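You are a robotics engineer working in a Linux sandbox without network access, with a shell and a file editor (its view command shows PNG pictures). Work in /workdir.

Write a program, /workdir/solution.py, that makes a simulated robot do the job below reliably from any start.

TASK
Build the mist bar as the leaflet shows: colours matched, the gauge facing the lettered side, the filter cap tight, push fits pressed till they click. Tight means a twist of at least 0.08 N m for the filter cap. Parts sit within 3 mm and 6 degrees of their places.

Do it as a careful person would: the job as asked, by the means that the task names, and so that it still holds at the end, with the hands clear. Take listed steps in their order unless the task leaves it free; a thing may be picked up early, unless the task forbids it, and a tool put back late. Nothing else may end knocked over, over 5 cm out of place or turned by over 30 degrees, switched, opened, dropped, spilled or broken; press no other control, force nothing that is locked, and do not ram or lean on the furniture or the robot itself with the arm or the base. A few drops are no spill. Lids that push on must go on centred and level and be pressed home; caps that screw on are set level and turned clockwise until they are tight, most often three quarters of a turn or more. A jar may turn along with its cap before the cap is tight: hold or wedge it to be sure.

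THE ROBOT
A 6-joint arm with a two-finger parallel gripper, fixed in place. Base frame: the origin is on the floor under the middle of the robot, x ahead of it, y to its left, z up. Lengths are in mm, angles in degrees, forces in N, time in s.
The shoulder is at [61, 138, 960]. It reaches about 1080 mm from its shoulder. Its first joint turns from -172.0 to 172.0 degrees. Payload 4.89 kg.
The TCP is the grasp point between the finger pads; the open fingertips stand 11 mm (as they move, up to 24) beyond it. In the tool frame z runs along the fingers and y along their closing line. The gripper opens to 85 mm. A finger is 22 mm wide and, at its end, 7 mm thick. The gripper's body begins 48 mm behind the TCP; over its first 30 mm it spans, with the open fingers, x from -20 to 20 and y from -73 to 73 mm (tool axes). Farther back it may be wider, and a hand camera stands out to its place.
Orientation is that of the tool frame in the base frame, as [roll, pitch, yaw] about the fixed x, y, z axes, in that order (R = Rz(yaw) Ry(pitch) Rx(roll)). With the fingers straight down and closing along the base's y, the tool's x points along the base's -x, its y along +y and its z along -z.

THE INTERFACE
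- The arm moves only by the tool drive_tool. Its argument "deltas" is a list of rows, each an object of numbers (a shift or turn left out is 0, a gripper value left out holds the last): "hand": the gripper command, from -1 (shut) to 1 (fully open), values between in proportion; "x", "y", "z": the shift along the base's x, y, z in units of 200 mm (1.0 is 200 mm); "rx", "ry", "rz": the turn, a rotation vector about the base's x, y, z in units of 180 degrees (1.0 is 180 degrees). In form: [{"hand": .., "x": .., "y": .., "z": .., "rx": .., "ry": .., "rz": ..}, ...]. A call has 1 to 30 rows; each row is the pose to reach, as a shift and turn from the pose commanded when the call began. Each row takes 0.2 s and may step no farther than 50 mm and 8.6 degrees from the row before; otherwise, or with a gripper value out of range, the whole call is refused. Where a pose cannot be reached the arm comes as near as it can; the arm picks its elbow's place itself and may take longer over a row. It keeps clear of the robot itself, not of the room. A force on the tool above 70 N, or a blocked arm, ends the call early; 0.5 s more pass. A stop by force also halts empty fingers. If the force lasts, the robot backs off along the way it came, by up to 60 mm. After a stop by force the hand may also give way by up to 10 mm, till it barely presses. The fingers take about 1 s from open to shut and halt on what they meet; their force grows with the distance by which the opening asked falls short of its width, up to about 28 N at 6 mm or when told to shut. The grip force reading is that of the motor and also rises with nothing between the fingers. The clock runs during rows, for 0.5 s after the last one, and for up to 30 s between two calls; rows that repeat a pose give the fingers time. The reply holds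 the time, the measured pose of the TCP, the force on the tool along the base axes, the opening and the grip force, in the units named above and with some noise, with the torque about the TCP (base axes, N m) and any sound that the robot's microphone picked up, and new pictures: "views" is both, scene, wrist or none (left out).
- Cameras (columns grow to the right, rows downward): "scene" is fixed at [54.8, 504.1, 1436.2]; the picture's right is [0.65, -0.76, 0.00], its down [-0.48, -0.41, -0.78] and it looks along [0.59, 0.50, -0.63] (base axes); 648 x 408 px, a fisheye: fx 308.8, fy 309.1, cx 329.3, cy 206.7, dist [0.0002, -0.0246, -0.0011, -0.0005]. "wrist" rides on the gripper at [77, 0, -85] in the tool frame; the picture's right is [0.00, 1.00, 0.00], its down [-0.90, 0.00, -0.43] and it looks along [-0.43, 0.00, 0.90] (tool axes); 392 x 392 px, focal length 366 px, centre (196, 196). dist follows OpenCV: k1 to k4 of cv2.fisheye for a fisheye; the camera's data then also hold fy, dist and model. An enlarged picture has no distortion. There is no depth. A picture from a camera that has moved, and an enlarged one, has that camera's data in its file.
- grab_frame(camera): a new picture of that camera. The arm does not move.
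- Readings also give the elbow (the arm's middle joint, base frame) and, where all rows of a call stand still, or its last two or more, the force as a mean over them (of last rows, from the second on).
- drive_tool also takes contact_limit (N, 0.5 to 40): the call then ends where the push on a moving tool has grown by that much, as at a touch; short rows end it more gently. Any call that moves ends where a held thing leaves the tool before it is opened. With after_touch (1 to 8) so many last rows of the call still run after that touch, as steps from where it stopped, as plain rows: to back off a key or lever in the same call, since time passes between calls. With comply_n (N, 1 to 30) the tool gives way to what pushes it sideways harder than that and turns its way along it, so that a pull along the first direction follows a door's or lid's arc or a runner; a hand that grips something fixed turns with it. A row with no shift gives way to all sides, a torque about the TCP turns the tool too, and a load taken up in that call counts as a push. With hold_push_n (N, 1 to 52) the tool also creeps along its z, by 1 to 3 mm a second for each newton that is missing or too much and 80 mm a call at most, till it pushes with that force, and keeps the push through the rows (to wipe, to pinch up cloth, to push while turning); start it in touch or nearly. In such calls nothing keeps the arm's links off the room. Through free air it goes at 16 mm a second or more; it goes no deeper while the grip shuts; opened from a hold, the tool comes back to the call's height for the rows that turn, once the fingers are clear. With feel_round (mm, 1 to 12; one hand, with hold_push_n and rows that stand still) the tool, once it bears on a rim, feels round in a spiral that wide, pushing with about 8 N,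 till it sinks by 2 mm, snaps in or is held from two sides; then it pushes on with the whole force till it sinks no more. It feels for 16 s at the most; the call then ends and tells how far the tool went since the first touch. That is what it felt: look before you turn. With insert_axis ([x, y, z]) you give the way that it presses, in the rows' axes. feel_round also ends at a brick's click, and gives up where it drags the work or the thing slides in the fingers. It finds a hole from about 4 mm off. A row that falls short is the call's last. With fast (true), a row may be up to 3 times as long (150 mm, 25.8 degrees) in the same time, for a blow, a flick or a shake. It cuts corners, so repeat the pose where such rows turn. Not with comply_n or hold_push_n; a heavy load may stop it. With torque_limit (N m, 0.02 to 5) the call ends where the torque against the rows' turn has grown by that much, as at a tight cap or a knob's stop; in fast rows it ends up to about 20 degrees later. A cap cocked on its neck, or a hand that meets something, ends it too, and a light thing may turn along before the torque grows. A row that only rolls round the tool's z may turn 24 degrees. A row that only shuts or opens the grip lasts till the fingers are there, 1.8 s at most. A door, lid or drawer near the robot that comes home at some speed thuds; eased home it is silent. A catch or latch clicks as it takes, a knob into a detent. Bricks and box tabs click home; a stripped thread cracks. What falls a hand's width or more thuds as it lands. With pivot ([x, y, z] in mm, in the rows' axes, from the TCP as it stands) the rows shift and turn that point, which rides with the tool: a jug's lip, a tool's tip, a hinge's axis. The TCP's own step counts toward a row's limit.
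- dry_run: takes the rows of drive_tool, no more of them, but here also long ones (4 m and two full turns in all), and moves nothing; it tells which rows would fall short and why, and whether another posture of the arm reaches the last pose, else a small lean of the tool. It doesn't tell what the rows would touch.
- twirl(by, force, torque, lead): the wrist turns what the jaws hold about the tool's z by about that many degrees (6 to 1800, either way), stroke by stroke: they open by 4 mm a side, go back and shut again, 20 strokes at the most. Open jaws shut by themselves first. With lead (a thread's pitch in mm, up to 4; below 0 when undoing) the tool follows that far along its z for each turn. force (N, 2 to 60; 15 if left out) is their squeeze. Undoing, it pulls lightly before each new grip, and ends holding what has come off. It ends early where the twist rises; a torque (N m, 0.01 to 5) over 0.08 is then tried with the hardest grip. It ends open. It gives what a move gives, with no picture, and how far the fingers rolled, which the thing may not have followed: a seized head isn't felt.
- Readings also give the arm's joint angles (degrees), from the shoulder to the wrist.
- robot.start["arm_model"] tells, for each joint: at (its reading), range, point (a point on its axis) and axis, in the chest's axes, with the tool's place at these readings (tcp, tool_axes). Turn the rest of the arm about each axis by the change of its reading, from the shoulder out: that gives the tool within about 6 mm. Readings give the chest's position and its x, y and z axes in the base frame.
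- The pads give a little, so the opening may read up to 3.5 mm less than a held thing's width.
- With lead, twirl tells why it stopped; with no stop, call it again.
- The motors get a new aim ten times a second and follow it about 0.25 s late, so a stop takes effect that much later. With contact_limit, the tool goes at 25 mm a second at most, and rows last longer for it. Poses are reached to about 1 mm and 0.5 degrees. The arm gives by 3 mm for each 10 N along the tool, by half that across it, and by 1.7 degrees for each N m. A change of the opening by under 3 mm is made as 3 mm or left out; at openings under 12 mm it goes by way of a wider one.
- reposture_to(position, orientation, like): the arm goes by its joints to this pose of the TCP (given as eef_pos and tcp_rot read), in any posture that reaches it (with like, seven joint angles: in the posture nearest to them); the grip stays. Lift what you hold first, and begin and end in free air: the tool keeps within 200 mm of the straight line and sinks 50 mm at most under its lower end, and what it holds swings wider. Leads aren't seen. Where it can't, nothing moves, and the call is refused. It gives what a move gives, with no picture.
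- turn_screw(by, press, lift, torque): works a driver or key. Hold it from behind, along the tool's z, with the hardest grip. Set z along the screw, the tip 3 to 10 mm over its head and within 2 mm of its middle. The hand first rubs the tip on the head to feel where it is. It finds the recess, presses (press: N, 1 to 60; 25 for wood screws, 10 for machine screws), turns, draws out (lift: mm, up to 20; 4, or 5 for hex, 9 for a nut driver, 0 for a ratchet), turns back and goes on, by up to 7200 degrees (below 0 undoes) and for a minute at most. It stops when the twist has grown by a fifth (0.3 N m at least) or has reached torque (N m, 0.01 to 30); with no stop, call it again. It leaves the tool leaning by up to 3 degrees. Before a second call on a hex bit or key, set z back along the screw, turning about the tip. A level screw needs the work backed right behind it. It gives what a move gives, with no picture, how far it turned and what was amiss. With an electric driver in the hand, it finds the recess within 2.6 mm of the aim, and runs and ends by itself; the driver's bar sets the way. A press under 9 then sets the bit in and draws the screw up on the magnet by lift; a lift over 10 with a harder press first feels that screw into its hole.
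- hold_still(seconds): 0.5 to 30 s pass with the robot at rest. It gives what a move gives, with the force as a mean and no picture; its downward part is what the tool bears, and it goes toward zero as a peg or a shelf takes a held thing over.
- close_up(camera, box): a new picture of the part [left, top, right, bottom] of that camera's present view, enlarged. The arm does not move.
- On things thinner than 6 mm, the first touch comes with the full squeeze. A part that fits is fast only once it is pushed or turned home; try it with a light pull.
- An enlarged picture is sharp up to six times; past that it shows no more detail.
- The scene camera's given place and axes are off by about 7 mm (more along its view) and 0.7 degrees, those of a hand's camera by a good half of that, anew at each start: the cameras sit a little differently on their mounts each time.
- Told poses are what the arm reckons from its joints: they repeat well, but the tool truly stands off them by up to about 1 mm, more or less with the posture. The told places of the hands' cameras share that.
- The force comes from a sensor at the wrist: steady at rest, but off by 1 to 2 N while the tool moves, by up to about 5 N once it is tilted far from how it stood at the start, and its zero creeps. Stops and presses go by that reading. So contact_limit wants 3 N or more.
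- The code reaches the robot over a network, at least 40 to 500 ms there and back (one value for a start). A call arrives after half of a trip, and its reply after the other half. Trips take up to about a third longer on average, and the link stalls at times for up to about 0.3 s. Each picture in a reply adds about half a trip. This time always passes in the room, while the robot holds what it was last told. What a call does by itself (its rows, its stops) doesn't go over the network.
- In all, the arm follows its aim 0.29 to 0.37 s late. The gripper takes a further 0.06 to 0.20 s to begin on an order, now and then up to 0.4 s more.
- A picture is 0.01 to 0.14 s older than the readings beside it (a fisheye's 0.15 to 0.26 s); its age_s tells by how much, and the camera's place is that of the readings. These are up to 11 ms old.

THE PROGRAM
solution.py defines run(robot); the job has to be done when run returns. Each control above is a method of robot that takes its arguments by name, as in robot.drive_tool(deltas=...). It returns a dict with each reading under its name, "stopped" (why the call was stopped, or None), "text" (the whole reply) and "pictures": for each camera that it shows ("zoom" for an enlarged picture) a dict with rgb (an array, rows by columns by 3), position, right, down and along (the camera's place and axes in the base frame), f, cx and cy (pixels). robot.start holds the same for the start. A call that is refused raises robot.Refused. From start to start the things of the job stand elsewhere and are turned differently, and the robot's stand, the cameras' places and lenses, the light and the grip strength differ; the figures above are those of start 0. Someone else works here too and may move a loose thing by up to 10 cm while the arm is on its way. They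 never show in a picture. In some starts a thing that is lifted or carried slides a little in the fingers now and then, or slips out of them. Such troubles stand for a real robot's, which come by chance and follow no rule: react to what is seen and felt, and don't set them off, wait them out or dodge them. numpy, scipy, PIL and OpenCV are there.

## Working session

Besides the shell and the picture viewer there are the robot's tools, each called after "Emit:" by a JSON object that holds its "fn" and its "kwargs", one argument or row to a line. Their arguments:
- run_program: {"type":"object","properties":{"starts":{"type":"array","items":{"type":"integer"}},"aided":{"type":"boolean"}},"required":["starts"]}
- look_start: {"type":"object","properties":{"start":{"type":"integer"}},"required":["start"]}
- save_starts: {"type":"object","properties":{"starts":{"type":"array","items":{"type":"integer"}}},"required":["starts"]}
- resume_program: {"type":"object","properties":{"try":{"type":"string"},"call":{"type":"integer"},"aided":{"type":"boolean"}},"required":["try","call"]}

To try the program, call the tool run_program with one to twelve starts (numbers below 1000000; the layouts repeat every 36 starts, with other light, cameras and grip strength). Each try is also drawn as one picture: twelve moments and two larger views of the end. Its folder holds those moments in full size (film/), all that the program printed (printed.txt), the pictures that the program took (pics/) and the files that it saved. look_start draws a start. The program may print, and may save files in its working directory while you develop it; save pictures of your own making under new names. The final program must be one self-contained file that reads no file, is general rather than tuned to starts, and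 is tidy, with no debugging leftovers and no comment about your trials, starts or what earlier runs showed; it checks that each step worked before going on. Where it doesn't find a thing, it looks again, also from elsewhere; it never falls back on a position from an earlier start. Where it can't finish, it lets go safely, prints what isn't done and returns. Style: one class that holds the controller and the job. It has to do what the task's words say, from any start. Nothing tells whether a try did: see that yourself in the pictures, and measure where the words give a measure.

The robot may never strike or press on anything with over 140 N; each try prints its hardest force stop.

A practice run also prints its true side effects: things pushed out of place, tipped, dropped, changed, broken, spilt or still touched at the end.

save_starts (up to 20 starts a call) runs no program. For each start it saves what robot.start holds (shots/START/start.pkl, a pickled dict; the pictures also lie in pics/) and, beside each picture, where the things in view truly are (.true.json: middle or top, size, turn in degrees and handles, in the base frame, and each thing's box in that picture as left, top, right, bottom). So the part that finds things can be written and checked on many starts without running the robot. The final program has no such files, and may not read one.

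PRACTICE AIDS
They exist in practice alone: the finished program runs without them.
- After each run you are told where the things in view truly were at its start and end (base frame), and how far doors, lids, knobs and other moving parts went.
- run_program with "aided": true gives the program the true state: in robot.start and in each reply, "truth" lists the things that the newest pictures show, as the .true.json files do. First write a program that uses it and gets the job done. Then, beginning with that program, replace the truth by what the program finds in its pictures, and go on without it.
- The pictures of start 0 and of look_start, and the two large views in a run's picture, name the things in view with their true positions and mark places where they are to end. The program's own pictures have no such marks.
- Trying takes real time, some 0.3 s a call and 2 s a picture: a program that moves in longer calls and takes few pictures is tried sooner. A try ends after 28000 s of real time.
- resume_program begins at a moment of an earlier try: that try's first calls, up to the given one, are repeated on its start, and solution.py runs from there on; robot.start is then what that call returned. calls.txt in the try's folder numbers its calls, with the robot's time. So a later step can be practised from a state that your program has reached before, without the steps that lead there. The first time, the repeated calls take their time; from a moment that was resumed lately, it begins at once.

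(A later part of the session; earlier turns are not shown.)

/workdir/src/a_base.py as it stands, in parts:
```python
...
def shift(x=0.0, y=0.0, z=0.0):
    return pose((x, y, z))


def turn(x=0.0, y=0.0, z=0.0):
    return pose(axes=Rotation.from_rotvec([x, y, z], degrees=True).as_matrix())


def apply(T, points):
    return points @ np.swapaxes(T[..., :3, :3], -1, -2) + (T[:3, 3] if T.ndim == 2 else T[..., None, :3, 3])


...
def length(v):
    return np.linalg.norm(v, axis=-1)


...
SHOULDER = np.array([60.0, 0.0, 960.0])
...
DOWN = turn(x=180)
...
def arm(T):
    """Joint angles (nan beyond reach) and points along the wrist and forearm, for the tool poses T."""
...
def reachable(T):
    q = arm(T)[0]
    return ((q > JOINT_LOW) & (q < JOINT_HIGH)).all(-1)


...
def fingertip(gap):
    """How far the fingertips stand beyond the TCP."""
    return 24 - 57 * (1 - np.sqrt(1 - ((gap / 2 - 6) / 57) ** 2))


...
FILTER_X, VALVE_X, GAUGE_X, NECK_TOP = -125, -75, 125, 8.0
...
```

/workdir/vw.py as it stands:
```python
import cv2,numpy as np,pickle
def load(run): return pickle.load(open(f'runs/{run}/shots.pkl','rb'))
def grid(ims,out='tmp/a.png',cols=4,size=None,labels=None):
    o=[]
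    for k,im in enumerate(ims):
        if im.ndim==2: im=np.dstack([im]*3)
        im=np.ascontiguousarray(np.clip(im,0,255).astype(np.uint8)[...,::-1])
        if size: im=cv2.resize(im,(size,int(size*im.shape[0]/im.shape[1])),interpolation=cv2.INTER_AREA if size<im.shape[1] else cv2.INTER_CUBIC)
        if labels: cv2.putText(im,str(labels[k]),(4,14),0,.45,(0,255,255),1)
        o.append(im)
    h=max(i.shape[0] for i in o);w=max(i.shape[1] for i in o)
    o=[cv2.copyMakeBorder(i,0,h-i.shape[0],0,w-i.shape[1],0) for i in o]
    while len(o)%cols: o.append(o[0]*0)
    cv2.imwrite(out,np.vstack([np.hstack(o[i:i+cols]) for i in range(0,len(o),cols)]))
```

```bash
cd /workdir; cat lg.sh; ls runs; ls runs/014*; cat t8.py
```

```text
# lg.sh RUN FROMPATTERN : compact log
sed -n "/$2/,\$p" runs/$1/log.txt | grep -v 'nudge\|force on the tool changed\|ease_in' | tr -d ',' | sed 's/ \+/ /g; s/-0\.0/0/g; s/\b0\.0\b/0/g' | cut -c1-170
002_start1
004_start0
005_start0
006_start0
006_start41
006_start60
006_start66
007_start0
008_start0
009_start0
010_start0
011_start21
011_start3
011_start30
012_start21
013_start108
013_start109
013_start111
013_start113
013_start116
013_start118
013_start122
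013_start123
013_start130
013_start132
013_start138
013_start139
014_start149
014_start152
014_start158
runs/014_start149:
calls.txt
data.pkl
film
film.png
log.txt
pics
printed.txt
solution.py

runs/014_start152:
calls.txt
data.pkl
film
film.png
log.txt
pics
printed.txt
solution.py

runs/014_start158:
calls.txt
data.pkl
film
film.png
log.txt
pics
printed.txt
solution.py
exec(open('/workdir/t4.py').read().split("if __name__")[0])
from multiprocessing import Pool
cv2.setNumThreads(1)
RES=pickle.load(open('tmp/res.pkl','rb'))
def one(st):
    D=loadd(glob.glob('runs/01[23]_start%d/data.pkl'%st)[0]); b=MistBarBuilder(Record(start={})); b.board=D['board']; b.manifold=D['manifold']
    for n,T,t in RES[st]:
        if n=='filter cap' and T[2,2]<-.9: T=shift(z=4)@T@end_over_end(CAP)
        T=settled(PARTS[n].shape,T,b.board)
        if n=='gauge' and T[2,1]<0: T=T@turn(z=180)
        b.loose[n]=T
    o=['%d:'%st]; t0=time.time()
    for n,p in PARTS.items():
        s=n.split()[0][0]+n.split()[-1][:3]
        for k in range(4):
            pl=b.plan(p)
            if pl is None: s+=' NONE'; break
            tl=[angle((e.pose@pl.grasp.pose)[:3,2],-UP) for e in (pl.start,pl.end)]
            s+=' %d>%d%s/%.1f%s'%(*tl,'e' if abs(pl.grasp.pose[2,1])>.9 else '',pl.grasp.cost,'' if pl.final else 'P' if pl.on_manifold else 'U' if pl.end.pose[2,2]>.9 else 'L')
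            if pl.final: break
            b.loose[n]=pl.end.pose
        del b.loose[n]; b.mounted.append(n); o.append(s+' |')
    return ' '.join(o)+' %ds'%(time.time()-t0)
if __name__=='__main__':
    for r in Pool(2).imap(one,list(RES)[:int(sys.argv[1])]): print(r)
```

View /workdir/start0/pics/000_scene.png

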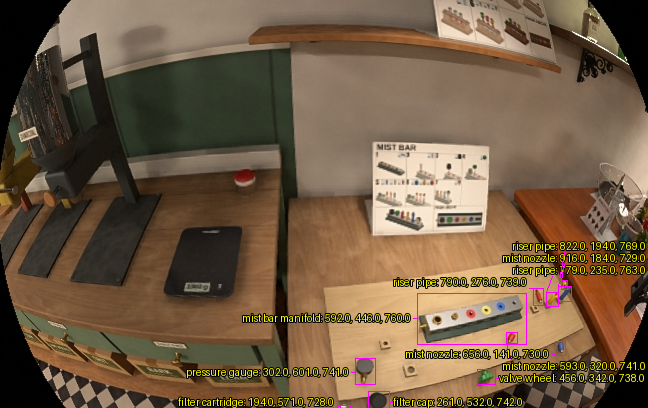

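```bash
cd /workdir && sh lg.sh 014_start149 'get_bearings' | head -120 | cut -c1-150
```

```text
 121.3 fit#3 get_bearings BOARD q0.63 shown 5038 d [-1.0 1.1 0] rot [0 0.1 0.1]
 141.8 rec filter cartridge q0.16 c0.92 m323 [338.4 645.8 755.8] tilt 169 pics [20 21]
 141.8 rec filter cap q0.72 c0.53 m1099 [343.7 646.5 748.6] tilt 0 pics [20 21]
 141.8 rec gauge q0.18 c0.50 m421 [337.9 647.9 762.7] tilt 160 pics [20 21]
 159.9 rec filter cartridge q0.20 c0.96 m468 [486.5 368.4 739.8] tilt 46 pics [22 23]
 159.9 rec filter cap q0.29 c0.65 m773 [487.9 370.7 735.3] tilt 1 pics [22 23]
 159.9 rec gauge q0.66 c0.66 m1706 [483.2 381.0 736.9] tilt 100 pics [22 23]
 181.8 rec valve wheel q0.87 c0.77 m1746 [748.1 485.9 744.1] tilt 0 pics [24 25]
 200.2 rec yellow riser q0.33 c0.21 m38 [740.4 141.6 751.9] tilt 38 pics [26 27]
 200.2 rec yellow nozzle q0.86 c0.95 m910 [746.2 143.3 741.9] tilt 91 pics [26 27]
 218.7 rec blue riser q0.18 c0.37 m116 [818.9 501.3 757.5] tilt 133 pics [28 29]
 218.7 rec blue nozzle q0.84 c0.74 m637 [816.9 492.7 741.7] tilt 91 pics [28 29]
 237.9 rec red riser q0.33 c0.44 m202 [695.4 141.1 741.0] tilt 136 pics [30 31]
 237.9 rec red nozzle q0.91 c0.83 m818 [697.4 143.4 729.5] tilt 89 pics [30 31]
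 255.8 rec red riser q0.89 c0.80 m1040 [758.6 228.2 739.2] tilt 89 pics [32 33]
 255.8 rec red nozzle q0.31 c0.46 m220 [757.8 228.4 742.9] tilt 106 pics [32 33]
 275.8 rec filter cartridge q0.82 c0.71 m521 [457.6 672.1 754.1] tilt 179 pics [34 35]
 275.8 rec filter cap q0.08 c-0.41 m-56 [467.3 670.5 744.6] tilt 150 pics [34 35]
 275.8 rec gauge q0.18 c-0.13 m-9 [460.0 671.8 752.2] tilt 165 pics [34 35]
 299.1 rec yellow riser q0.89 c0.86 m890 [809.5 245.1 763.7] tilt 0 pics [36 37]
 299.1 rec yellow nozzle q0.36 c0.62 m294 [807.6 241.1 767.8] tilt 17 pics [36 37]
 316.9 rec blue riser q0.91 c0.31 m350 [851.7 202.4 769.7] tilt 0 pics [38 39]
 316.9 rec blue nozzle q0.24 c0.42 m139 [849.8 203.7 763.1] tilt 177 pics [38 39]
 316.9 [90] get_bearings (True [])
 316.9 [90] plan filter cartridge tilt 0>0 w16 cost1.4 open 3232 final
 338.7 fit#4 pick filter cartridge q0.84 shown 134 d [0 0 0] rot [0 0 0.3]
 343.7 [95] lower (0.3 'F' [0.1 0.5 0.6] 'gap' 32.5)
 348.5 [97] pick filter cartridge True
 352.3 fit#5 measure_held filter cartridge q0.79 shown 76 d [-0.1 -0.4 0] rot [0.2 0.7 0]
 352.3 fit#6 track_manifold MANIFOLD_TOP q0.75 shown 300 d [0.4 0.5 0.1] rot [0 0 0.1]
 358.9 [103] lower (0.1 'F' [0.6 0.8 0.2] 'gap' 16.0)
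 362.8 [105] put filter cartridge left at [-124.8 -0.2 -6.9 -77.4 0.3]
 374.1 fit#7 track_manifold MANIFOLD_TOP q0.75 shown 930 d [0 -0.3 0.1] rot [0 0 -0.1]
 374.1 fit#8 seen_at_seat filter cartridge q0.55 shown 126 d [-0.3 0.1 0.7] rot [0.3 0.7 -1.3]
 374.1 fit#9 seen_at_seat filter cartridge q0.56 shown 127 d [-0.3 0 -5.2] rot [-0.1 0.3 -0.3]
 374.1 [109] seen_at_seat filter cartridge True
 374.1 [109] add filter cartridge True
 374.1 [109] plan filter cap tilt 0>0 w36 cost1.1 open 5252 final
 386.1 fit#10 pick filter cap q0.00 shown 238 d [0 0 0] rot [0 0 0]
 386.1 [111] pick filter cap False
 406.4 rec filter cap q0.76 c0.58 m1526 [416.8 664.4 748.2] tilt 0 pics [47 48]
 406.4 rec gauge q0.18 c0.50 m532 [411.5 661.8 762.1] tilt 159 pics [47 48]
 406.4 [118] search filter cap True
 406.4 [118] plan filter cap tilt 0>0 w36 cost1.1 open 5252 final
 429.2 fit#11 pick filter cap q0.72 shown 238 d [0.3 0.3 0] rot [0 0 -6.5]
 434.3 [123] lower (-0.2 'F' [0.4 0.7 0.1] 'gap' 52.4)
 439.1 [125] pick filter cap True
 442.9 fit#12 measure_held filter cap q0.66 shown 149 d [0 0.1 -0.2] rot [0 0.7 0]
 442.9 fit#13 track_manifold MANIFOLD_TOP q0.73 shown 246 d [-0.4 0.2 -0.1] rot [0 0 -0.1]
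 449.9 [131] lower (0.3 'F' [-1.8 0.8 1.5] 'gap' 35.1)
 464.2 [139] put filter cap left at [-125.0 0.1 6.6 -88.7 0.1]
 469.2 [141] lower (-0.4 'F' [0.1 -0.2 0.4] 'gap' 52.1)
 471.3 call 143 twirl fingers rolled: 720.0 F [0.4 0.1 0.3] gap 53.2
 525.3 call 144 twirl fingers rolled: 370.0|stopped: the twist at the wrist rose to the torque asked for F [0.7 0.3 0.3] gap 52.4
 569.0 [146] tighten filter cap True
 584.9 fit#14 track_manifold MANIFOLD_TOP q0.67 shown 836 d [0.4 -0.3 0.1] rot [0 0 0]
 584.9 fit#15 seen_at_seat filter cap q0.64 shown 512 d [0 -0.2 0.7] rot [-0.2 0.3 -3.0]
 584.9 fit#16 seen_at_seat filter cap q0.64 shown 511 d [0 -0.1 -5.4] rot [-0.1 0.4 0.3]
 584.9 [151] seen_at_seat filter cap True
 584.9 [151] add filter cap True
 584.9 [151] plan valve wheel tilt 0>0 w36 cost1.8 open 5252 final
 593.7 fit#17 pick valve wheel q0.86 shown 187 d [0.2 -0.3 0] rot [0 0 0]
 598.3 [155] lower (-0.2 'F' [0.8 -0.2 0.1] 'gap' 52.4)
 603.1 [157] pick valve wheel True
 609.1 fit#18 measure_held valve wheel q0.92 shown 126 d [0.6 0.2 -0.2] rot [-0.4 -0.2 -0.1]
 609.1 fit#19 track_manifold MANIFOLD_TOP q0.92 shown 327 d [0 0.1 0] rot [0 0 0.2]
 615.7 [163] lower (2.5 'F' [-0.7 -0.2 1.2] 'gap' 37.6)
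 624.0 call 169 drive_tool heard: snap F [-1.9 -1.8 22.8] gap 37.6
 634.4 [174] put valve wheel left at [-75.0 0.3 8.3 -22.9 0.2]
 649.3 fit#20 track_manifold MANIFOLD_TOP q0.75 shown 1018 d [-0.2 0 0.1] rot [0 0 -0.1]
 649.3 fit#21 seen_at_seat valve wheel q0.86 shown 374 d [0 0 1.1] rot [0.3 -0.7 -0.3]
 649.3 fit#22 seen_at_seat valve wheel q0.86 shown 374 d [0 0 -4.9] rot [0.3 -0.7 -0.3]
 649.3 [179] seen_at_seat valve wheel True
 649.3 [179] add valve wheel True
 649.3 [179] plan red riser tilt 29>60 w15 cost2.9 open 3131 final
 660.3 fit#23 pick red riser q0.88 shown 160 d [-0.2 -0.4 0] rot [0 0 0]
 664.9 [183] lower (-0.1 'F' [2.2 1.4 1.6] 'gap' 30.8)
 669.3 [185] pick red riser True
 675.4 fit#24 measure_held red riser q0.78 shown 109 d [-0.1 -0.5 0.6] rot [-0.2 1.1 -0.3]
 675.4 fit#25 track_manifold MANIFOLD_TOP q0.80 shown 212 d [0 0.1 -0.1] rot [0 0 0]
 681.6 [191] lower (12.1 'F' [0.3 -0.1 -0.3] 'gap' 14.8)
 694.9 call 200 drive_tool heard: snap F [-5.4 -1.0 11.1] gap 14.8
 703.8 [204] put red riser left at [-24.8 0.1 -14.1 -137.1 0.2]
 720.7 fit#26 track_manifold MANIFOLD_TOP q0.87 shown 1067 d [0.2 -0.2 0] rot [0 0 0]
 720.7 fit#27 seen_at_seat red riser q0.72 shown 287 d [-0.1 0 0.6] rot [-0.2 0.1 -4.2]
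 720.7 fit#28 seen_at_seat red riser q0.72 shown 288 d [-0.1 0 -5.4] rot [-0.1 0.1 -3.6]
 720.7 [209] seen_at_seat red riser True
 720.7 [209] add red riser True
 720.7 [209] plan yellow riser tilt 0>0 w15 cost1.5 open 3131 final
 731.9 fit#29 pick yellow riser q0.93 shown 166 d [0.1 -0.1 0] rot [0 0 -0.5]
 737.1 [213] lower (-0.4 'F' [5.2 1.5 2.7] 'gap' 31.5)
 742.0 [215] pick yellow riser True
 746.4 fit#30 measure_held yellow riser q0.81 shown 124 d [0.1 -0.7 0] rot [-0.1 0.1 0]
 746.4 fit#31 track_manifold MANIFOLD_TOP q0.85 shown 499 d [-0.2 -0.2 0] rot [0 0 0.1]
 753.5 [221] lower (1.4 'F' [-0.1 0.3 0.6] 'gap' 14.8)
 760.5 call 226 drive_tool heard: snap F [-1.3 -1.1 17.4] gap 14.8
 769.4 [230] put yellow riser left at [24.9 0.1 -13.5 -86.8 0.1]
 783.0 fit#32 track_manifold MANIFOLD_TOP q0.89 shown 1252 d [-0.1 0 0.1] rot [0 0 -0.1]
 783.0 fit#33 seen_at_seat yellow riser q0.89 shown 332 d [0 0 0.4] rot [0 -0.1 5.6]
 783.0 fit#34 seen_at_seat yellow riser q0.87 shown 332 d [0 0 -5.6] rot [0 -0.1 2.4]
 783.0 [235] seen_at_seat yellow riser True
 783.0 [235] add yellow riser True
 783.0 [235] plan blue riser tilt 15>14 w15 cost1.6 open 3131 final
 795.8 fit#35 pick blue riser q0.94 shown 187 d [0.2 -0.1 0] rot [0 0 2.2]
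 801.2 [239] lower (0 'F' [0.4 0.8 0.7] 'gap' 31.5)
 806.0 [241] pick blue riser True
 810.7 fit#36 measure_held blue riser q0.86 shown 152 d [0.4 -0.4 0.7] rot [0 1.0 0]
 810.7 fit#37 track_manifold MANIFOLD_TOP q0.83 shown 520 d [0.1 -0.1 0.3] rot [0 0 0]
 817.8 [247] lower (0.8 'F' [-0.6 0.3 0.8] 'gap' 14.8)
 826.1 call 253 drive_tool heard: snap F [0 0.2 14.3] gap 14.8
 835.5 [257] put blue riser left at [74.7 0.8 -14.4 -91.6 0.5]
 849.7 fit#38 track_manifold MANIFOLD_TOP q0.84 shown 1113 d [-0.1 0.1 -0.2] rot [0 0 -0.1]
 849.7 fit#39 seen_at_seat blue riser q0.81 shown 379 d [0 -0.1 0.2] rot [0 -0.1 3.6]
 849.7 fit#40 seen_at_seat blue riser q0.83 shown 380 d [0 0 -5.8] rot [0 -0.1 5.5]
 849.7 [262] seen_at_seat blue riser True
 849.7 [262] add blue riser True
 849.7 [262] plan red nozzle tilt 44>45 w19 cost3.6 open 2835 final
 871.2 fit#41 pick red nozzle q0.96 shown 131 d [0.3 -0.3 0] rot [0 0 0]
 875.6 [266] lower (-0.1 'F' [2.6 2.1 1.7] 'gap' 27.6)
 880.1 [268] pick red nozzle True
```

```bash
cd /workdir && grep -n 'add blue nozzle' runs/014_start152/log.txt; sed -n '/add blue nozzle/,$p' runs/014_start152/log.txt | head -70 | cut -c1-420
```

```text
238: 909.6 [325] add blue nozzle True
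 909.6 [325] add blue nozzle True
 909.6 [325] plan gauge tilt 38>51 w40 cost1.8 open 56,49 final
 916.7   fit#58 pick gauge q0.53 shown 209 d [0.2, -0.0, -0.1] rot [0.0, 0.0, -0.3]
 920.4 [329] lower (-0.1, 'F', [-4.5, 0.0, -1.5], 'gap', 56.5)
 924.4 [331] pick gauge True
 930.4   fit#59 measure_held gauge q0.68 shown 181 d [-0.3, -0.7, 2.4] rot [-0.0, 3.3, -0.1]
 930.4   fit#60 track_manifold MANIFOLD_TOP q0.86 shown 301 d [0.1, -0.4, -0.2] rot [0.0, -0.0, 0.0]
 933.9     call 337 drive_tool stopped in row 3: the force on the tool changed by as much as was asked; the commanded pose now lies on the row's line, as far along as the tool got F [-0.9, -0.3, 2.1] gap 40.0
 935.3 [337] lower (13.3, 'F', [-0.2, -1.3, 1.3], 'gap', 40.0)
 936.7 [338] nudge ('z', [416.4, 544.0, 819.2], 'F', [0.1, -1.2, 5.6])
 938.1 [339] nudge ('z', [416.3, 543.8, 819.1], 'F', [0.0, -1.1, 10.5])
 938.1 [339] ease_in 13.1
 938.1     call 340 drive_tool [-0.49, 0.67, 9.07]|moment: [-0.09, 0.05, -0.06]|finger_gap: 40.0|grasp_force: 35.9|joint angles: [34.1, 44.9, 0.0, 124.3, 219.3, 61.0, -21.7]|elbow: [304.0, 174.1, 1261.0]|joints allow a turn about the tool's z of: [190.0, -150.0]|the tool went since the first touch: [-0.1, 0.7, -1.6]|chest position: [-0.1, -0.0, 960.0]|chest axes: [[1.0, 0.0, 0.0001], [0.0, 1.0, 0.0002], [-0.0001, -0.
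 955.1 [340] ease_in 11.5
 956.5 [341] nudge ('z', [416.0, 545.5, 817.7], 'F', [0.8, -1.2, 2.0])
 956.5     call 342 drive_tool heard: thud F [-0.1, 0.4, 2.6] gap 49.7
 960.3 [343] put gauge left at [125.9, -1.7, -2.2, 1.2, 0.3]
 974.5   fit#61 track_manifold MANIFOLD_TOP q0.87 shown 761 d [-0.1, 0.3, -0.1] rot [-0.0, -0.0, -0.1]
 974.5   fit#62 seen_at_seat gauge q0.16 shown 323 d [0.3, -3.3, -6.5] rot [-0.7, 1.4, 0.7]
 974.5   fit#63 seen_at_seat gauge q0.12 shown 340 d [2.7, -0.8, -1.3] rot [-0.2, 4.4, 6.2]
 974.5 [348] seen_at_seat gauge False
 995.2   rec gauge q0.55 c0.60 m748 [459.4, 683.6, 739.0] tilt 94 pics [91, 92]
 995.2 [355] search gauge True
 995.2 [355] plan gauge tilt 30>59 w40 cost2.2 open 56,56 port
1026.9   fit#64 pick gauge q0.55 shown 199 d [0.2, 0.8, -0.1] rot [-0.1, 0.0, -0.2]
1030.3 [359] lower (0.4, 'F', [-0.1, 0.1, 0.5], 'gap', 56.5)
1034.9 [361] pick gauge True
1034.9     call 362 drive_tool stopped in row 5: the held thing left the tool; the commanded pose is now the measured one F [-0.1, 0.8, 1.1] gap 11.9
1039.8 [364] put gauge left at [139.8, -148.0, 44.9, 6.1, 84.3]
1039.8 [364] plan gauge tilt 0>0 w18 cost1.4 open 34,34 final
1045.4   fit#65 pick gauge q0.10 shown 154 d [3.5, 0.6, 0.0] rot [-0.0, 0.0, 4.9]
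1045.4 [366] pick gauge False
1064.7   rec gauge q0.27 c0.57 m757 [458.7, 668.3, 749.6] tilt 69 pics [96, 97]
1080.6   rec gauge q0.51 c0.34 m389 [460.4, 665.4, 739.2] tilt 94 pics [98, 99]
1080.6 [378] search gauge True
1080.6 [378] plan gauge tilt 0>0 w40 cost1.9 open 56,56 halt [293.1, 667.2, 741.1, 160.7, 90.0]
1108.8   fit#66 pick gauge q0.52 shown 225 d [0.3, 0.5, -0.1] rot [-0.0, -0.0, -0.1]
1112.4 [382] lower (0.1, 'F', [-1.0, 0.0, 0.4], 'gap', 56.5)
1116.7 [384] pick gauge True
1120.1   fit#67 measure_held gauge q0.49 shown 188 d [-1.9, -0.5, 2.9] rot [0.4, -3.5, 0.3]
1123.0 [388] lower (0.1, 'F', [-0.5, -0.3, -0.6], 'gap', 40.0)
1126.1 [390] put gauge left at [285.2, -47.9, -31.8, 2.9, 90.1]
1126.1 [390] plan gauge tilt 44>45 w40 cost1.8 open 56,49 final
1130.5   fit#68 pick gauge q0.45 shown 179 d [0.2, -1.0, -0.2] rot [-0.1, 0.0, 0.8]
1130.5 [392] pick gauge False
1149.4   rec gauge q0.53 c0.36 m366 [283.0, 636.0, 738.8] tilt 94 pics [104, 105]
1149.4 [399] search gauge True
1149.4 [399] plan gauge tilt 45>45 w40 cost1.8 open 56,49 final
1161.2   fit#69 pick gauge q0.48 shown 179 d [0.0, 0.1, -0.2] rot [-0.1, 0.0, -0.9]
1161.2 [401] pick gauge False
1180.2   rec gauge q0.51 c0.60 m670 [283.1, 635.9, 739.0] tilt 94 pics [108, 109]
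1180.2 [408] search gauge True
1180.2 [408] plan gauge tilt 45>45 w40 cost2.0 open 56,49 final
1192.3   fit#70 pick gauge q0.43 shown 179 d [0.1, 0.2, -0.2] rot [-0.1, 0.0, -1.4]
1192.3 [410] pick gauge False
1211.3   rec gauge q0.53 c0.48 m463 [283.0, 635.9, 738.8] tilt 94 pics [112, 113]
1211.3 [417] search gauge True
1211.3 [417] plan gauge tilt 45>45 w40 cost2.0 open 56,49 final
1223.5   fit#71 pick gauge q0.51 shown 179 d [0.1, 0.2, -0.2] rot [-0.1, 0.0, -0.8]
1223.5 [419] pick gauge False
1242.4   rec gauge q0.54 c0.61 m702 [283.0, 635.9, 738.9] tilt 94 pics [116, 117]
1242.4 [426] search gauge True
1242.4 [426] plan gauge tilt 45>45 w40 cost1.9 open 56,49 final
1253.9   fit#72 pick gauge q0.56 shown 179 d [0.2, 0.8, -0.2] rot [-0.0, 0.0, -0.3]
1253.9 [428] pick gauge False
1253.9 [428] add gauge False
1256.3 end cpu 201
```

```bash
cd /workdir && for d in runs/012* runs/013* runs/014*; do echo $d $(stat -c %y $d/solution.py | cut -c12-19) $(stat -c %y $d/data.pkl | cut -c12-19) $(stat -c %y $d/film.png | cut -c12-19) $(tail -1 $d/calls.txt | cut -c1-60); done; stat -c '%y %n' src/dev_data.py tmp/final_v1.py solution.py; cat survey.py | head -30; python survey.py 2>&1 | head -50 | cut -c1-220
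```

```text
runs/012_start21 08:09:01 08:13:10 00:00:00 93 240.2 s close_up
runs/013_start108 08:17:23 08:22:44 00:00:00 88 212.2 s close_up
runs/013_start109 08:14:53 08:21:05 00:00:00 92 222.5 s close_up
runs/013_start111 08:16:08 08:23:12 00:00:00 104 284.6 s close_up
runs/013_start113 08:14:45 08:22:05 00:00:00 102 260.4 s close_up
runs/013_start116 08:17:17 08:22:51 00:00:00 89 222.2 s close_up
runs/013_start118 08:16:07 08:22:00 00:00:00 90 224.1 s close_up
runs/013_start122 08:14:49 08:20:55 00:00:00 90 216.7 s close_up
runs/013_start123 08:17:25 08:23:18 00:00:00 91 243.8 s close_up
runs/013_start130 08:16:04 08:21:55 00:00:00 89 230.6 s close_up
runs/013_start132 08:17:26 08:23:03 00:00:00 91 233.7 s close_up
runs/013_start138 08:16:03 08:23:20 00:00:00 105 306.5 s close_up
runs/013_start139 08:14:49 08:21:22 00:00:00 94 237.4 s close_up
runs/014_start149 09:06:29 09:44:29 00:00:00 399 1227.5 s drive_tool
runs/014_start152 09:06:31 09:44:28 00:00:00 429 1256.3 s drive_tool
runs/014_start158 09:06:26 09:45:27 00:00:00 461 1310.5 s drive_tool
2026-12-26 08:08:09.356930993 +0000 src/dev_data.py
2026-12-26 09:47:44.381206850 +0000 tmp/final_v1.py
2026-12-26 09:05:11.293321506 +0000 solution.py
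import json,pickle,numpy as np
for s in range(36):
    T={}
    a=json.load(open(f'shots/{s}/pics/000_scene.true.json'))['things']
    d=pickle.load(open(f'shots/{s}/start.pkl','rb'))
    m=[t for t in a if 'manifold' in t['name']][0]
    c=np.array(m['centre']);y=np.radians(m['yaw'])
    R=np.array([[np.cos(y),np.sin(y),0],[-np.sin(y),np.cos(y),0],[0,0,1]])
    c[2]=m['foot_top_z'][0]
    out=[]
    for t in a:
        if t is m: continue
        p=R@(np.array(t['centre'])-c)
        n={'filter cartridge':'F','riser pipe':'R%d'%t['size'][2],'mist nozzle':'N','filter cap':'C','valve wheel':'W','pressure gauge':'G'}.get(t['name'],t['name'])
        out.append(f"{n}({p[0]:.0f},{p[1]:.0f},{p[2]:.0f} t{t['tilt']})")
    print(s,c,m['yaw'],[int(x) for x in m['size']],len(a),' '.join(out))
0 [592. 446. 732.] -43.0 [321, 80, 56] 11 F(-376,-180,-4 t90) R51(261,11,7 t90) N(87,-91,9 t90) R63(281,-27,31 t0) N(416,29,-3 t90) R75(340,-27,37 t0) N(255,-179,-2 t90) C(-301,-163,10 t26) W(-29,-169,6 t90) G(-318,-84,9
1 [598. 546. 732.] -43.0 [321, 80, 56] 11 F(-359,-65,22 t0) R51(268,-58,7 t90) N(282,-185,-2 t90) R63(281,-23,31 t0) N(229,-119,10 t90) R75(341,-23,37 t0) N(300,-103,10 t90) C(-219,-169,9 t24) W(-84,-117,11 t0) G(-203,-2
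2 [521. 494. 732.] -45.0 [321, 80, 56] 12 F(-206,-175,10 t0) R51(307,-57,7 t90) N(327,78,9 t90) R63(281,-25,31 t0) N(375,-55,9 t90) R75(342,-25,37 t0) N(57,74,9 t90) C(-259,-58,15 t0) W(-87,84,11 t0) G(27,-74,9 t90) mist
3 [627. 665. 732.] 139.0 [321, 80, 56] 11 F(-15,131,22 t0) R51(-303,91,7 t90) N(-192,-102,9 t90) R63(-277,52,31 t0) N(-200,78,9 t90) R75(-337,53,37 t0) N(-138,133,9 t90) C(155,116,15 t0) W(51,-128,11 t0) G(368,129,9 t90)
4 [663. 423. 732.] -45.0 [321, 80, 56] 11 F(-344,-123,22 t0) R51(309,15,7 t90) N(168,135,9 t90) R63(281,-25,31 t0) N(422,-100,-3 t90) R75(340,-25,37 t0) N(264,95,9 t90) C(36,-100,15 t0) W(-276,78,11 t0) G(-164,-76,9 t90)
5 [595. 453. 732.] -56.0 [321, 80, 56] 11 F(-259,8,22 t0) R51(278,9,7 t90) N(314,-89,-3 t90) R63(292,61,31 t0) N(341,-48,10 t90) R75(351,72,37 t0) N(90,206,9 t90) C(-301,-101,15 t0) W(58,145,11 t0) G(-3,-133,5 t99)
6 [583. 423. 732.] -45.0 [321, 80, 56] 11 F(-196,36,22 t0) R51(292,22,7 t90) N(247,-173,-3 t90) R63(280,-27,31 t0) N(280,95,10 t90) R75(341,-27,37 t0) N(356,-70,10 t90) C(-93,112,15 t0) W(6,-94,11 t0) G(-152,-145,9 t90)
7 [635. 621. 732.] -44.0 [321, 80, 56] 11 F(14,-174,-4 t90) R51(324,3,7 t90) N(140,-200,-3 t90) R63(280,-27,31 t0) N(310,-151,9 t90) R75(340,-27,37 t0) N(-28,-188,-3 t90) C(-320,-24,15 t0) W(-12,99,11 t0) G(-205,64,9 t90
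8 [545. 516. 732.] 158.0 [321, 80, 56] 12 F(182,-142,22 t0) R51(-240,114,7 t90) N(-313,120,9 t90) R63(-278,182,31 t0) N(-179,247,9 t90) R75(-333,207,37 t0) N(-20,180,9 t90) C(234,2,15 t0) W(-203,-79,0 t5) G(176,87,9 t90)
9 [644. 439. 732.] 139.0 [321, 80, 56] 5 R75(-358,34,37 t0) C(112,-130,15 t0) W(50,115,11 t0) G(216,-138,9 t90)
10 [509. 577. 732.] -54.0 [321, 80, 56] 11 F(-209,-256,10 t0) R51(298,36,7 t90) N(171,160,9 t90) R63(342,-6,31 t0) N(355,111,9 t90) R75(400,5,37 t0) N(432,-22,9 t90) C(-253,-200,15 t0) W(25,-201,0 t5) G(104,-149,9 t90)
11 [627. 459. 732.] -45.0 [321, 80, 56] 11 F(-328,-65,22 t0) R51(212,-48,7 t90) N(123,115,9 t90) R63(281,-25,31 t0) N(-62,-176,-3 t90) R75(342,-25,37 t0) N(109,-168,-3 t90) C(-214,116,15 t0) W(-66,202,-1 t0) G(-138,-71,9
12 [676. 533. 732.] -52.0 [321, 80, 56] 10 F(-217,-22,22 t0) N(68,-197,-3 t90) R63(298,-15,31 t0) N(196,87,9 t90) R75(357,-11,37 t0) N(77,-82,9 t90) C(-269,13,15 t0) W(-183,96,11 t0) G(-329,-55,9 t90)
13 [543. 538. 732.] -42.0 [321, 80, 56] 10 F(-230,33,22 t0) R51(317,-76,7 t90) R63(281,-23,31 t0) N(428,-117,-3 t90) R75(342,-22,37 t0) N(41,-111,9 t90) C(-263,-133,15 t0) W(-161,151,11 t0) G(7,74,9 t90)
14 [578. 518. 732.] -45.0 [321, 80, 56] 12 F(-326,-125,22 t0) R51(258,-67,7 t90) N(299,50,9 t90) R63(281,-25,31 t0) N(129,-163,-3 t90) R75(341,-25,37 t0) N(332,-90,9 t90) C(-258,-172,3 t0) W(-123,112,11 t0) G(-153,-161,5
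15 [521. 505. 732.] 138.0 [321, 80, 56] 12 F(181,111,22 t0) R51(-321,-33,7 t90) N(-209,-158,9 t90) R63(-284,23,31 t0) N(145,71,10 t90) R75(-344,27,37 t0) N(-246,-105,10 t90) C(219,8,15 t0) W(118,-170,11 t0) G(281,132,0 t
16 [513. 490. 732.] -46.0 [321, 80, 56] 10 F(-294,-82,22 t0) R51(252,7,7 t90) N(391,-48,9 t90) R63(280,-25,31 t0) R75(341,-24,37 t0) N(198,-126,9 t90) C(-74,115,15 t0) W(26,-161,0 t4) G(-149,122,9 t90)
17 [576. 581. 732.] -68.0 [321, 80, 56] 11 F(167,-116,-4 t90) R51(261,59,7 t90) N(68,-121,9 t90) R63(289,96,31 t0) N(265,-86,-3 t90) R75(345,119,37 t0) N(206,19,9 t90) C(-249,-74,15 t0) W(261,199,11 t0) G(-205,-257,9 t90
18 [628. 550. 732.] 96.0 [321, 80, 56] 11 F(-154,149,22 t0) R51(-267,-76,7 t90) N(-185,-117,9 t90) R63(-286,-116,31 t0) N(-309,72,-3 t90) R75(-333,-153,37 t0) N(-378,-217,-3 t90) C(150,325,15 t0) W(-224,-211,11 t0) G(-63
19 [705. 495. 732.] -48.0 [321, 80, 56] 11 F(-200,-146,22 t0) R51(241,-34,7 t90) N(378,-137,9 t90) R63(280,-25,31 t0) N(180,-192,-3 t90) R75(340,-25,37 t0) N(149,-74,9 t90) C(-268,-227,3 t0) W(-32,114,11 t0) G(-284,78,9 
20 [639. 477. 732.] -45.0 [321, 80, 56] 11 F(-235,80,22 t0) R51(317,-54,7 t90) N(227,-193,-3 t90) R63(280,-25,31 t0) N(334,23,9 t90) R75(339,-25,37 t0) N(419,-161,-3 t90) C(-292,-54,15 t0) W(96,137,11 t0) G(-8,-104,9 t90
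21 [715. 558. 732.] -47.0 [321, 80, 56] 11 F(-362,-57,22 t0) R51(244,-31,7 t90) N(177,158,9 t90) R63(280,-23,31 t0) N(9,-167,-3 t90) R75(340,-23,37 t0) N(203,-66,9 t90) C(-191,-139,15 t0) W(-291,-39,11 t0) G(-190,-0,9 t9
22 [639. 401. 732.] -145.0 [321, 80, 56] 12 F(-27,-341,22 t0) R51(-29,196,7 t90) N(-159,92,9 t90) R63(-48,226,31 t0) N(-231,-18,-3 t90) R75(-58,286,37 t0) N(-202,167,9 t90) C(164,-164,10 t25) W(-148,-213,11 t0) G(-13,-17
23 [664. 412. 732.] -44.0 [321, 80, 56] 11 F(-194,132,22 t0) R51(304,-60,7 t90) R63(280,-23,31 t0) N(187,79,9 t90) R75(340,-23,37 t0) N(65,-99,9 t90) C(-318,-9,15 t0) W(-134,-150,11 t0) G(-7,-68,9 t90) mist bar board(5,1
24 [626. 488. 732.] -31.0 [321, 80, 56] 12 F(-70,-96,22 t0) R51(242,-98,7 t90) N(423,-110,-3 t90) R63(295,-68,31 t0) N(56,-153,-3 t90) R75(353,-82,37 t0) N(-84,-125,-3 t90) C(-358,-61,6 t89) W(288,104,11 t0) G(-82,165,9 
25 [592. 426. 732.] -45.0 [321, 80, 56] 11 F(78,-187,10 t0) R51(254,-59,7 t90) N(124,-185,-3 t90) R63(281,-25,31 t0) N(192,73,9 t90) R75(340,-25,37 t0) N(132,112,9 t90) C(-105,-168,9 t23) W(44,150,11 t0) G(-156,-180,-3 t
26 [744. 416. 732.] 136.0 [321, 80, 56] 11 F(-90,86,22 t0) R51(-227,-26,7 t90) N(-137,132,9 t90) R63(-245,21,31 t0) N(-326,83,9 t90) R75(-304,20,37 t0) N(-278,125,9 t90) C(399,109,15 t0) W(-173,-156,11 t0) G(39,-81,9 t90
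27 [509. 546. 732.] -37.0 [321, 80, 56] 11 F(-403,-78,22 t0) R51(279,7,7 t90) N(190,151,9 t90) R63(267,-43,31 t0) N(17,98,9 t90) R75(328,-50,37 t0) N(59,-120,9 t90) C(-200,43,15 t0) W(-131,-111,11 t0) G(-11,-98,9 t90)
28 [612. 490. 732.] 136.0 [321, 80, 56] 10 R51(-285,-69,7 t90) N(-316,-106,9 t90) R63(-288,-4,31 t0) N(-260,-163,9 t90) R75(-348,-2,37 t0) N(-218,-119,9 t90) C(285,-83,15 t0) W(-131,-112,11 t0) G(210,-144,9 t90)
29 [655. 439. 732.] -24.0 [321, 80, 56] 10 F(21,-142,22 t0) R51(288,-96,7 t90) N(201,-206,9 t90) R63(267,-135,31 t0) R75(322,-156,37 t0) N(64,-231,-3 t90) C(-338,-72,3 t0) W(238,50,11 t0) G(-266,39,9 t90)
30 [666. 572. 732.] 20.0 [321, 80, 56] 11 F(-223,17,22 t0) R51(4,-287,7 t90) N(-39,-201,9 t90) R63(24,-246,31 t0) N(-271,8,-3 t90) R75(49,-301,37 t0) N(-79,-403,-3 t90) C(-85,198,15 t0) W(-183,-124,4 t55) G(-223,114,9 t9
31 [667. 615. 732.] -47.0 [321, 80, 56] 11 F(-277,-175,-4 t90) R51(249,-48,7 t90) N(211,-208,-3 t90) R63(280,-23,31 t0) N(-102,-229,-3 t90) R75(340,-22,37 t0) N(84,78,10 t90) C(-172,-116,15 t0) W(254,79,11 t0) G(-385,-13
32 [693. 448. 732.] 151.0 [321, 80, 56] 11 F(160,-152,22 t0) R51(-231,166,7 t90) N(38,181,-3 t90) R63(-264,128,31 t0) N(-46,143,9 t90) R75(-322,146,37 t0) N(-276,217,9 t90) C(254,16,15 t0) W(-150,-92,11 t0) G(185,-71,9 t
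33 [635. 537. 732.] -45.0 [321, 80, 56] 11 F(-240,-83,22 t0) R51(221,-24,25 t0) N(84,77,9 t90) R63(281,-25,31 t0) N(44,92,9 t90) R75(341,-24,37 t0) N(95,-115,9 t90) C(-69,-168,9 t25) W(158,130,11 t0) G(-218,-7,9 t90)
34 [548. 407. 732.] -65.0 [321, 80, 56] 11 F(-158,77,22 t0) R51(191,118,7 t90) N(113,190,9 t90) R63(256,116,31 t0) N(241,211,9 t90) R75(311,137,37 t0) N(398,20,-3 t90) C(-276,24,15 t0) W(-218,117,11 t0) G(-232,-194,9 t90
35 [672. 396. 732.] -47.0 [321, 80, 56] 10 F(-197,-6,22 t0) R51(231,5,7 t90) N(230,108,9 t90) R63(280,-26,31 t0) N(-61,75,9 t90) R75(340,-26,37 t0) C(-356,-140,15 t0) W(306,60,11 t0) G(-296,-12,9 t90)
```

```bash
cd /workdir && cat > tmp/far.py <<'E'
import json,numpy as np
exec(open('src/a_base.py').read())
o=[]
for s in range(36):
    a=json.load(open(f'shots/{s}/pics/000_scene.true.json'))['things']
    m=[t for t in a if 'manifold' in t['name']][0]
    M=shift(*m['centre'][:2],770)@turn(z=m['yaw'])@shift(x=5.5)
    r=[length((apply(M,np.array([x,0,0.]))-SHOULDER)[:2]) for x in (-125,-75,125)]
    top = M @ shift(FILTER_X, 0, 13 + fingertip(36))
    tools = np.array([top @ turn(z=spin) @ DOWN for spin in range(0, 360, 15)])
    o.append('%d:%d/%d/%d(%d,q3=%.0f)'%(s,*r,reachable(tools).sum(),arm(tools)[0][0,2]))
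print(' '.join(o))
E
python tmp/far.py; grep -h -A3 'twirl' runs/014_start149/calls.txt | head; cat dl.py | head -30; cat fv.py
```

```text
0:689/689/721(22,q3=89) 1:772/767/781(23,q3=71) 2:690/681/683(23,q3=89) 3:880/876/884(23,q3=37) 4:725/727/769(23,q3=82) 5:723/711/698(22,q3=82) 6:670/668/698(22,q3=93) 7:857/850/853(23,q3=46) 8:759/736/672(22,q3=74) 9:764/748/714(23,q3=73) 10:772/753/706(23,q3=71) 11:726/725/754(22,q3=81) 12:829/821/818(23,q3=55) 13:732/726/734(23,q3=80) 14:742/735/744(23,q3=78) 15:694/687/695(22,q3=88) 16:684/674/672(23,q3=90) 17:837/810/728(22,q3=53) 18:723/749/877(22,q3=82) 19:812/810/833(22,q3=60) 20:748/746/773(22,q3=76) 21:863/860/876(23,q3=44) 22:823/773/573(22,q3=57) 23:716/720/768(23,q3=83) 24:718/728/797(22,q3=83) 25:678/677/707(22,q3=91) 26:838/820/777(23,q3=52) 27:711/707/724(23,q3=84) 28:756/746/739(22,q3=74) 29:688/707/811(23,q3=89) 30:725/770/954(23,q3=82) 31:877/869/868(23,q3=38) 32:834/808/728(23,q3=54) 33:791/787/801(23,q3=66) 34:675/656/615(23,q3=92) 35:717/720/762(23,q3=83)
143 525.3 s twirl
144 565.5 s twirl
145 567.0 s drive_tool
146 569.0 s drive_tool
147 574.7 s drive_tool
import pickle,glob,time,sys,os,re
from vw import grid
exec(''.join(open('/workdir/src/'+f).read() for f in ('a_base.py','b_vision.py','b2_plan.py','c_job.py')))
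def desc(T): return np.r_[T[:3,3],np.degrees(np.arctan2(T[1,0],T[0,0]))].round(1).tolist()
def loadd(path):
    D=pickle.load(open(path,'rb')); D['start']=int(re.findall(r'start(\d+)',path)[0]); return D
def vw(d,mount): 
    v=make_view(dict(d,rgb=cv2.imdecode(d['png'],1)),mount,d['gap']); v.tag=d['tag']; return v
def draw(v,sh,T,z=2,land=None,im=None,col=(0,255,255)):
    if im is None: im=cv2.resize(v.rgb,None,fx=z,fy=z,interpolation=cv2.INTER_CUBIC)
    for u in project(v,apply(T,sh.points[outline(v,sh,T,land)])): cv2.circle(im,tuple(((u+.5)*z*16-8).astype(int).tolist()),12,col,-1,cv2.LINE_AA,4)
    return im
# fv.py RUN:fit,fit ... : draw logged fits
exec(open('/workdir/dl.py').read())
def shp(n): return PARTS[n].shape if n in PARTS else globals()[n]
def loadrun(r): return pickle.load(open(glob.glob('runs/%s*/data.pkl'%r if '_' in r else 'runs/*_start%s/data.pkl'%r)[-1],'rb'))
def pv(D,i): d=D['pics'][i]; return vw(d,d['mount'])
def fviews(D,f):
    V=[]
    for i,c,m in zip(f['ids'],f['cams'],f['masks']):
        v=pv(D,i); v.camera=c; v.fingers=cv2.imdecode(m,0); V.append(v)
    return V
def fland(f): return None if f['things'] is None else terrain(f['board'],[(shp(n),T) for n,T in f['things']])
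if __name__=='__main__':
    ims=[];lab=[]
    for a in sys.argv[2:]:
        r,ks=a.split(':'); D=loadrun(r)
        for k in ks.split(','):
            if k[0]=='p': ims.append(cv2.resize(pv(D,int(k[1:])).rgb,None,fx=2,fy=2)); lab.append(r[-3:]+' '+k); continue
            f=D['fits'][int(k)]
            for v in fviews(D,f): ims.append(draw(v,shp(f['thing']),f['pose'],2,fland(f))); lab.append('%s #%s %s q%.2f'%(r[-3:],k,f['who'],f['q']))
    size=int(sys.argv[1]); grid(ims,cols=min(len(ims),1800//size),size=size,labels=lab)
```

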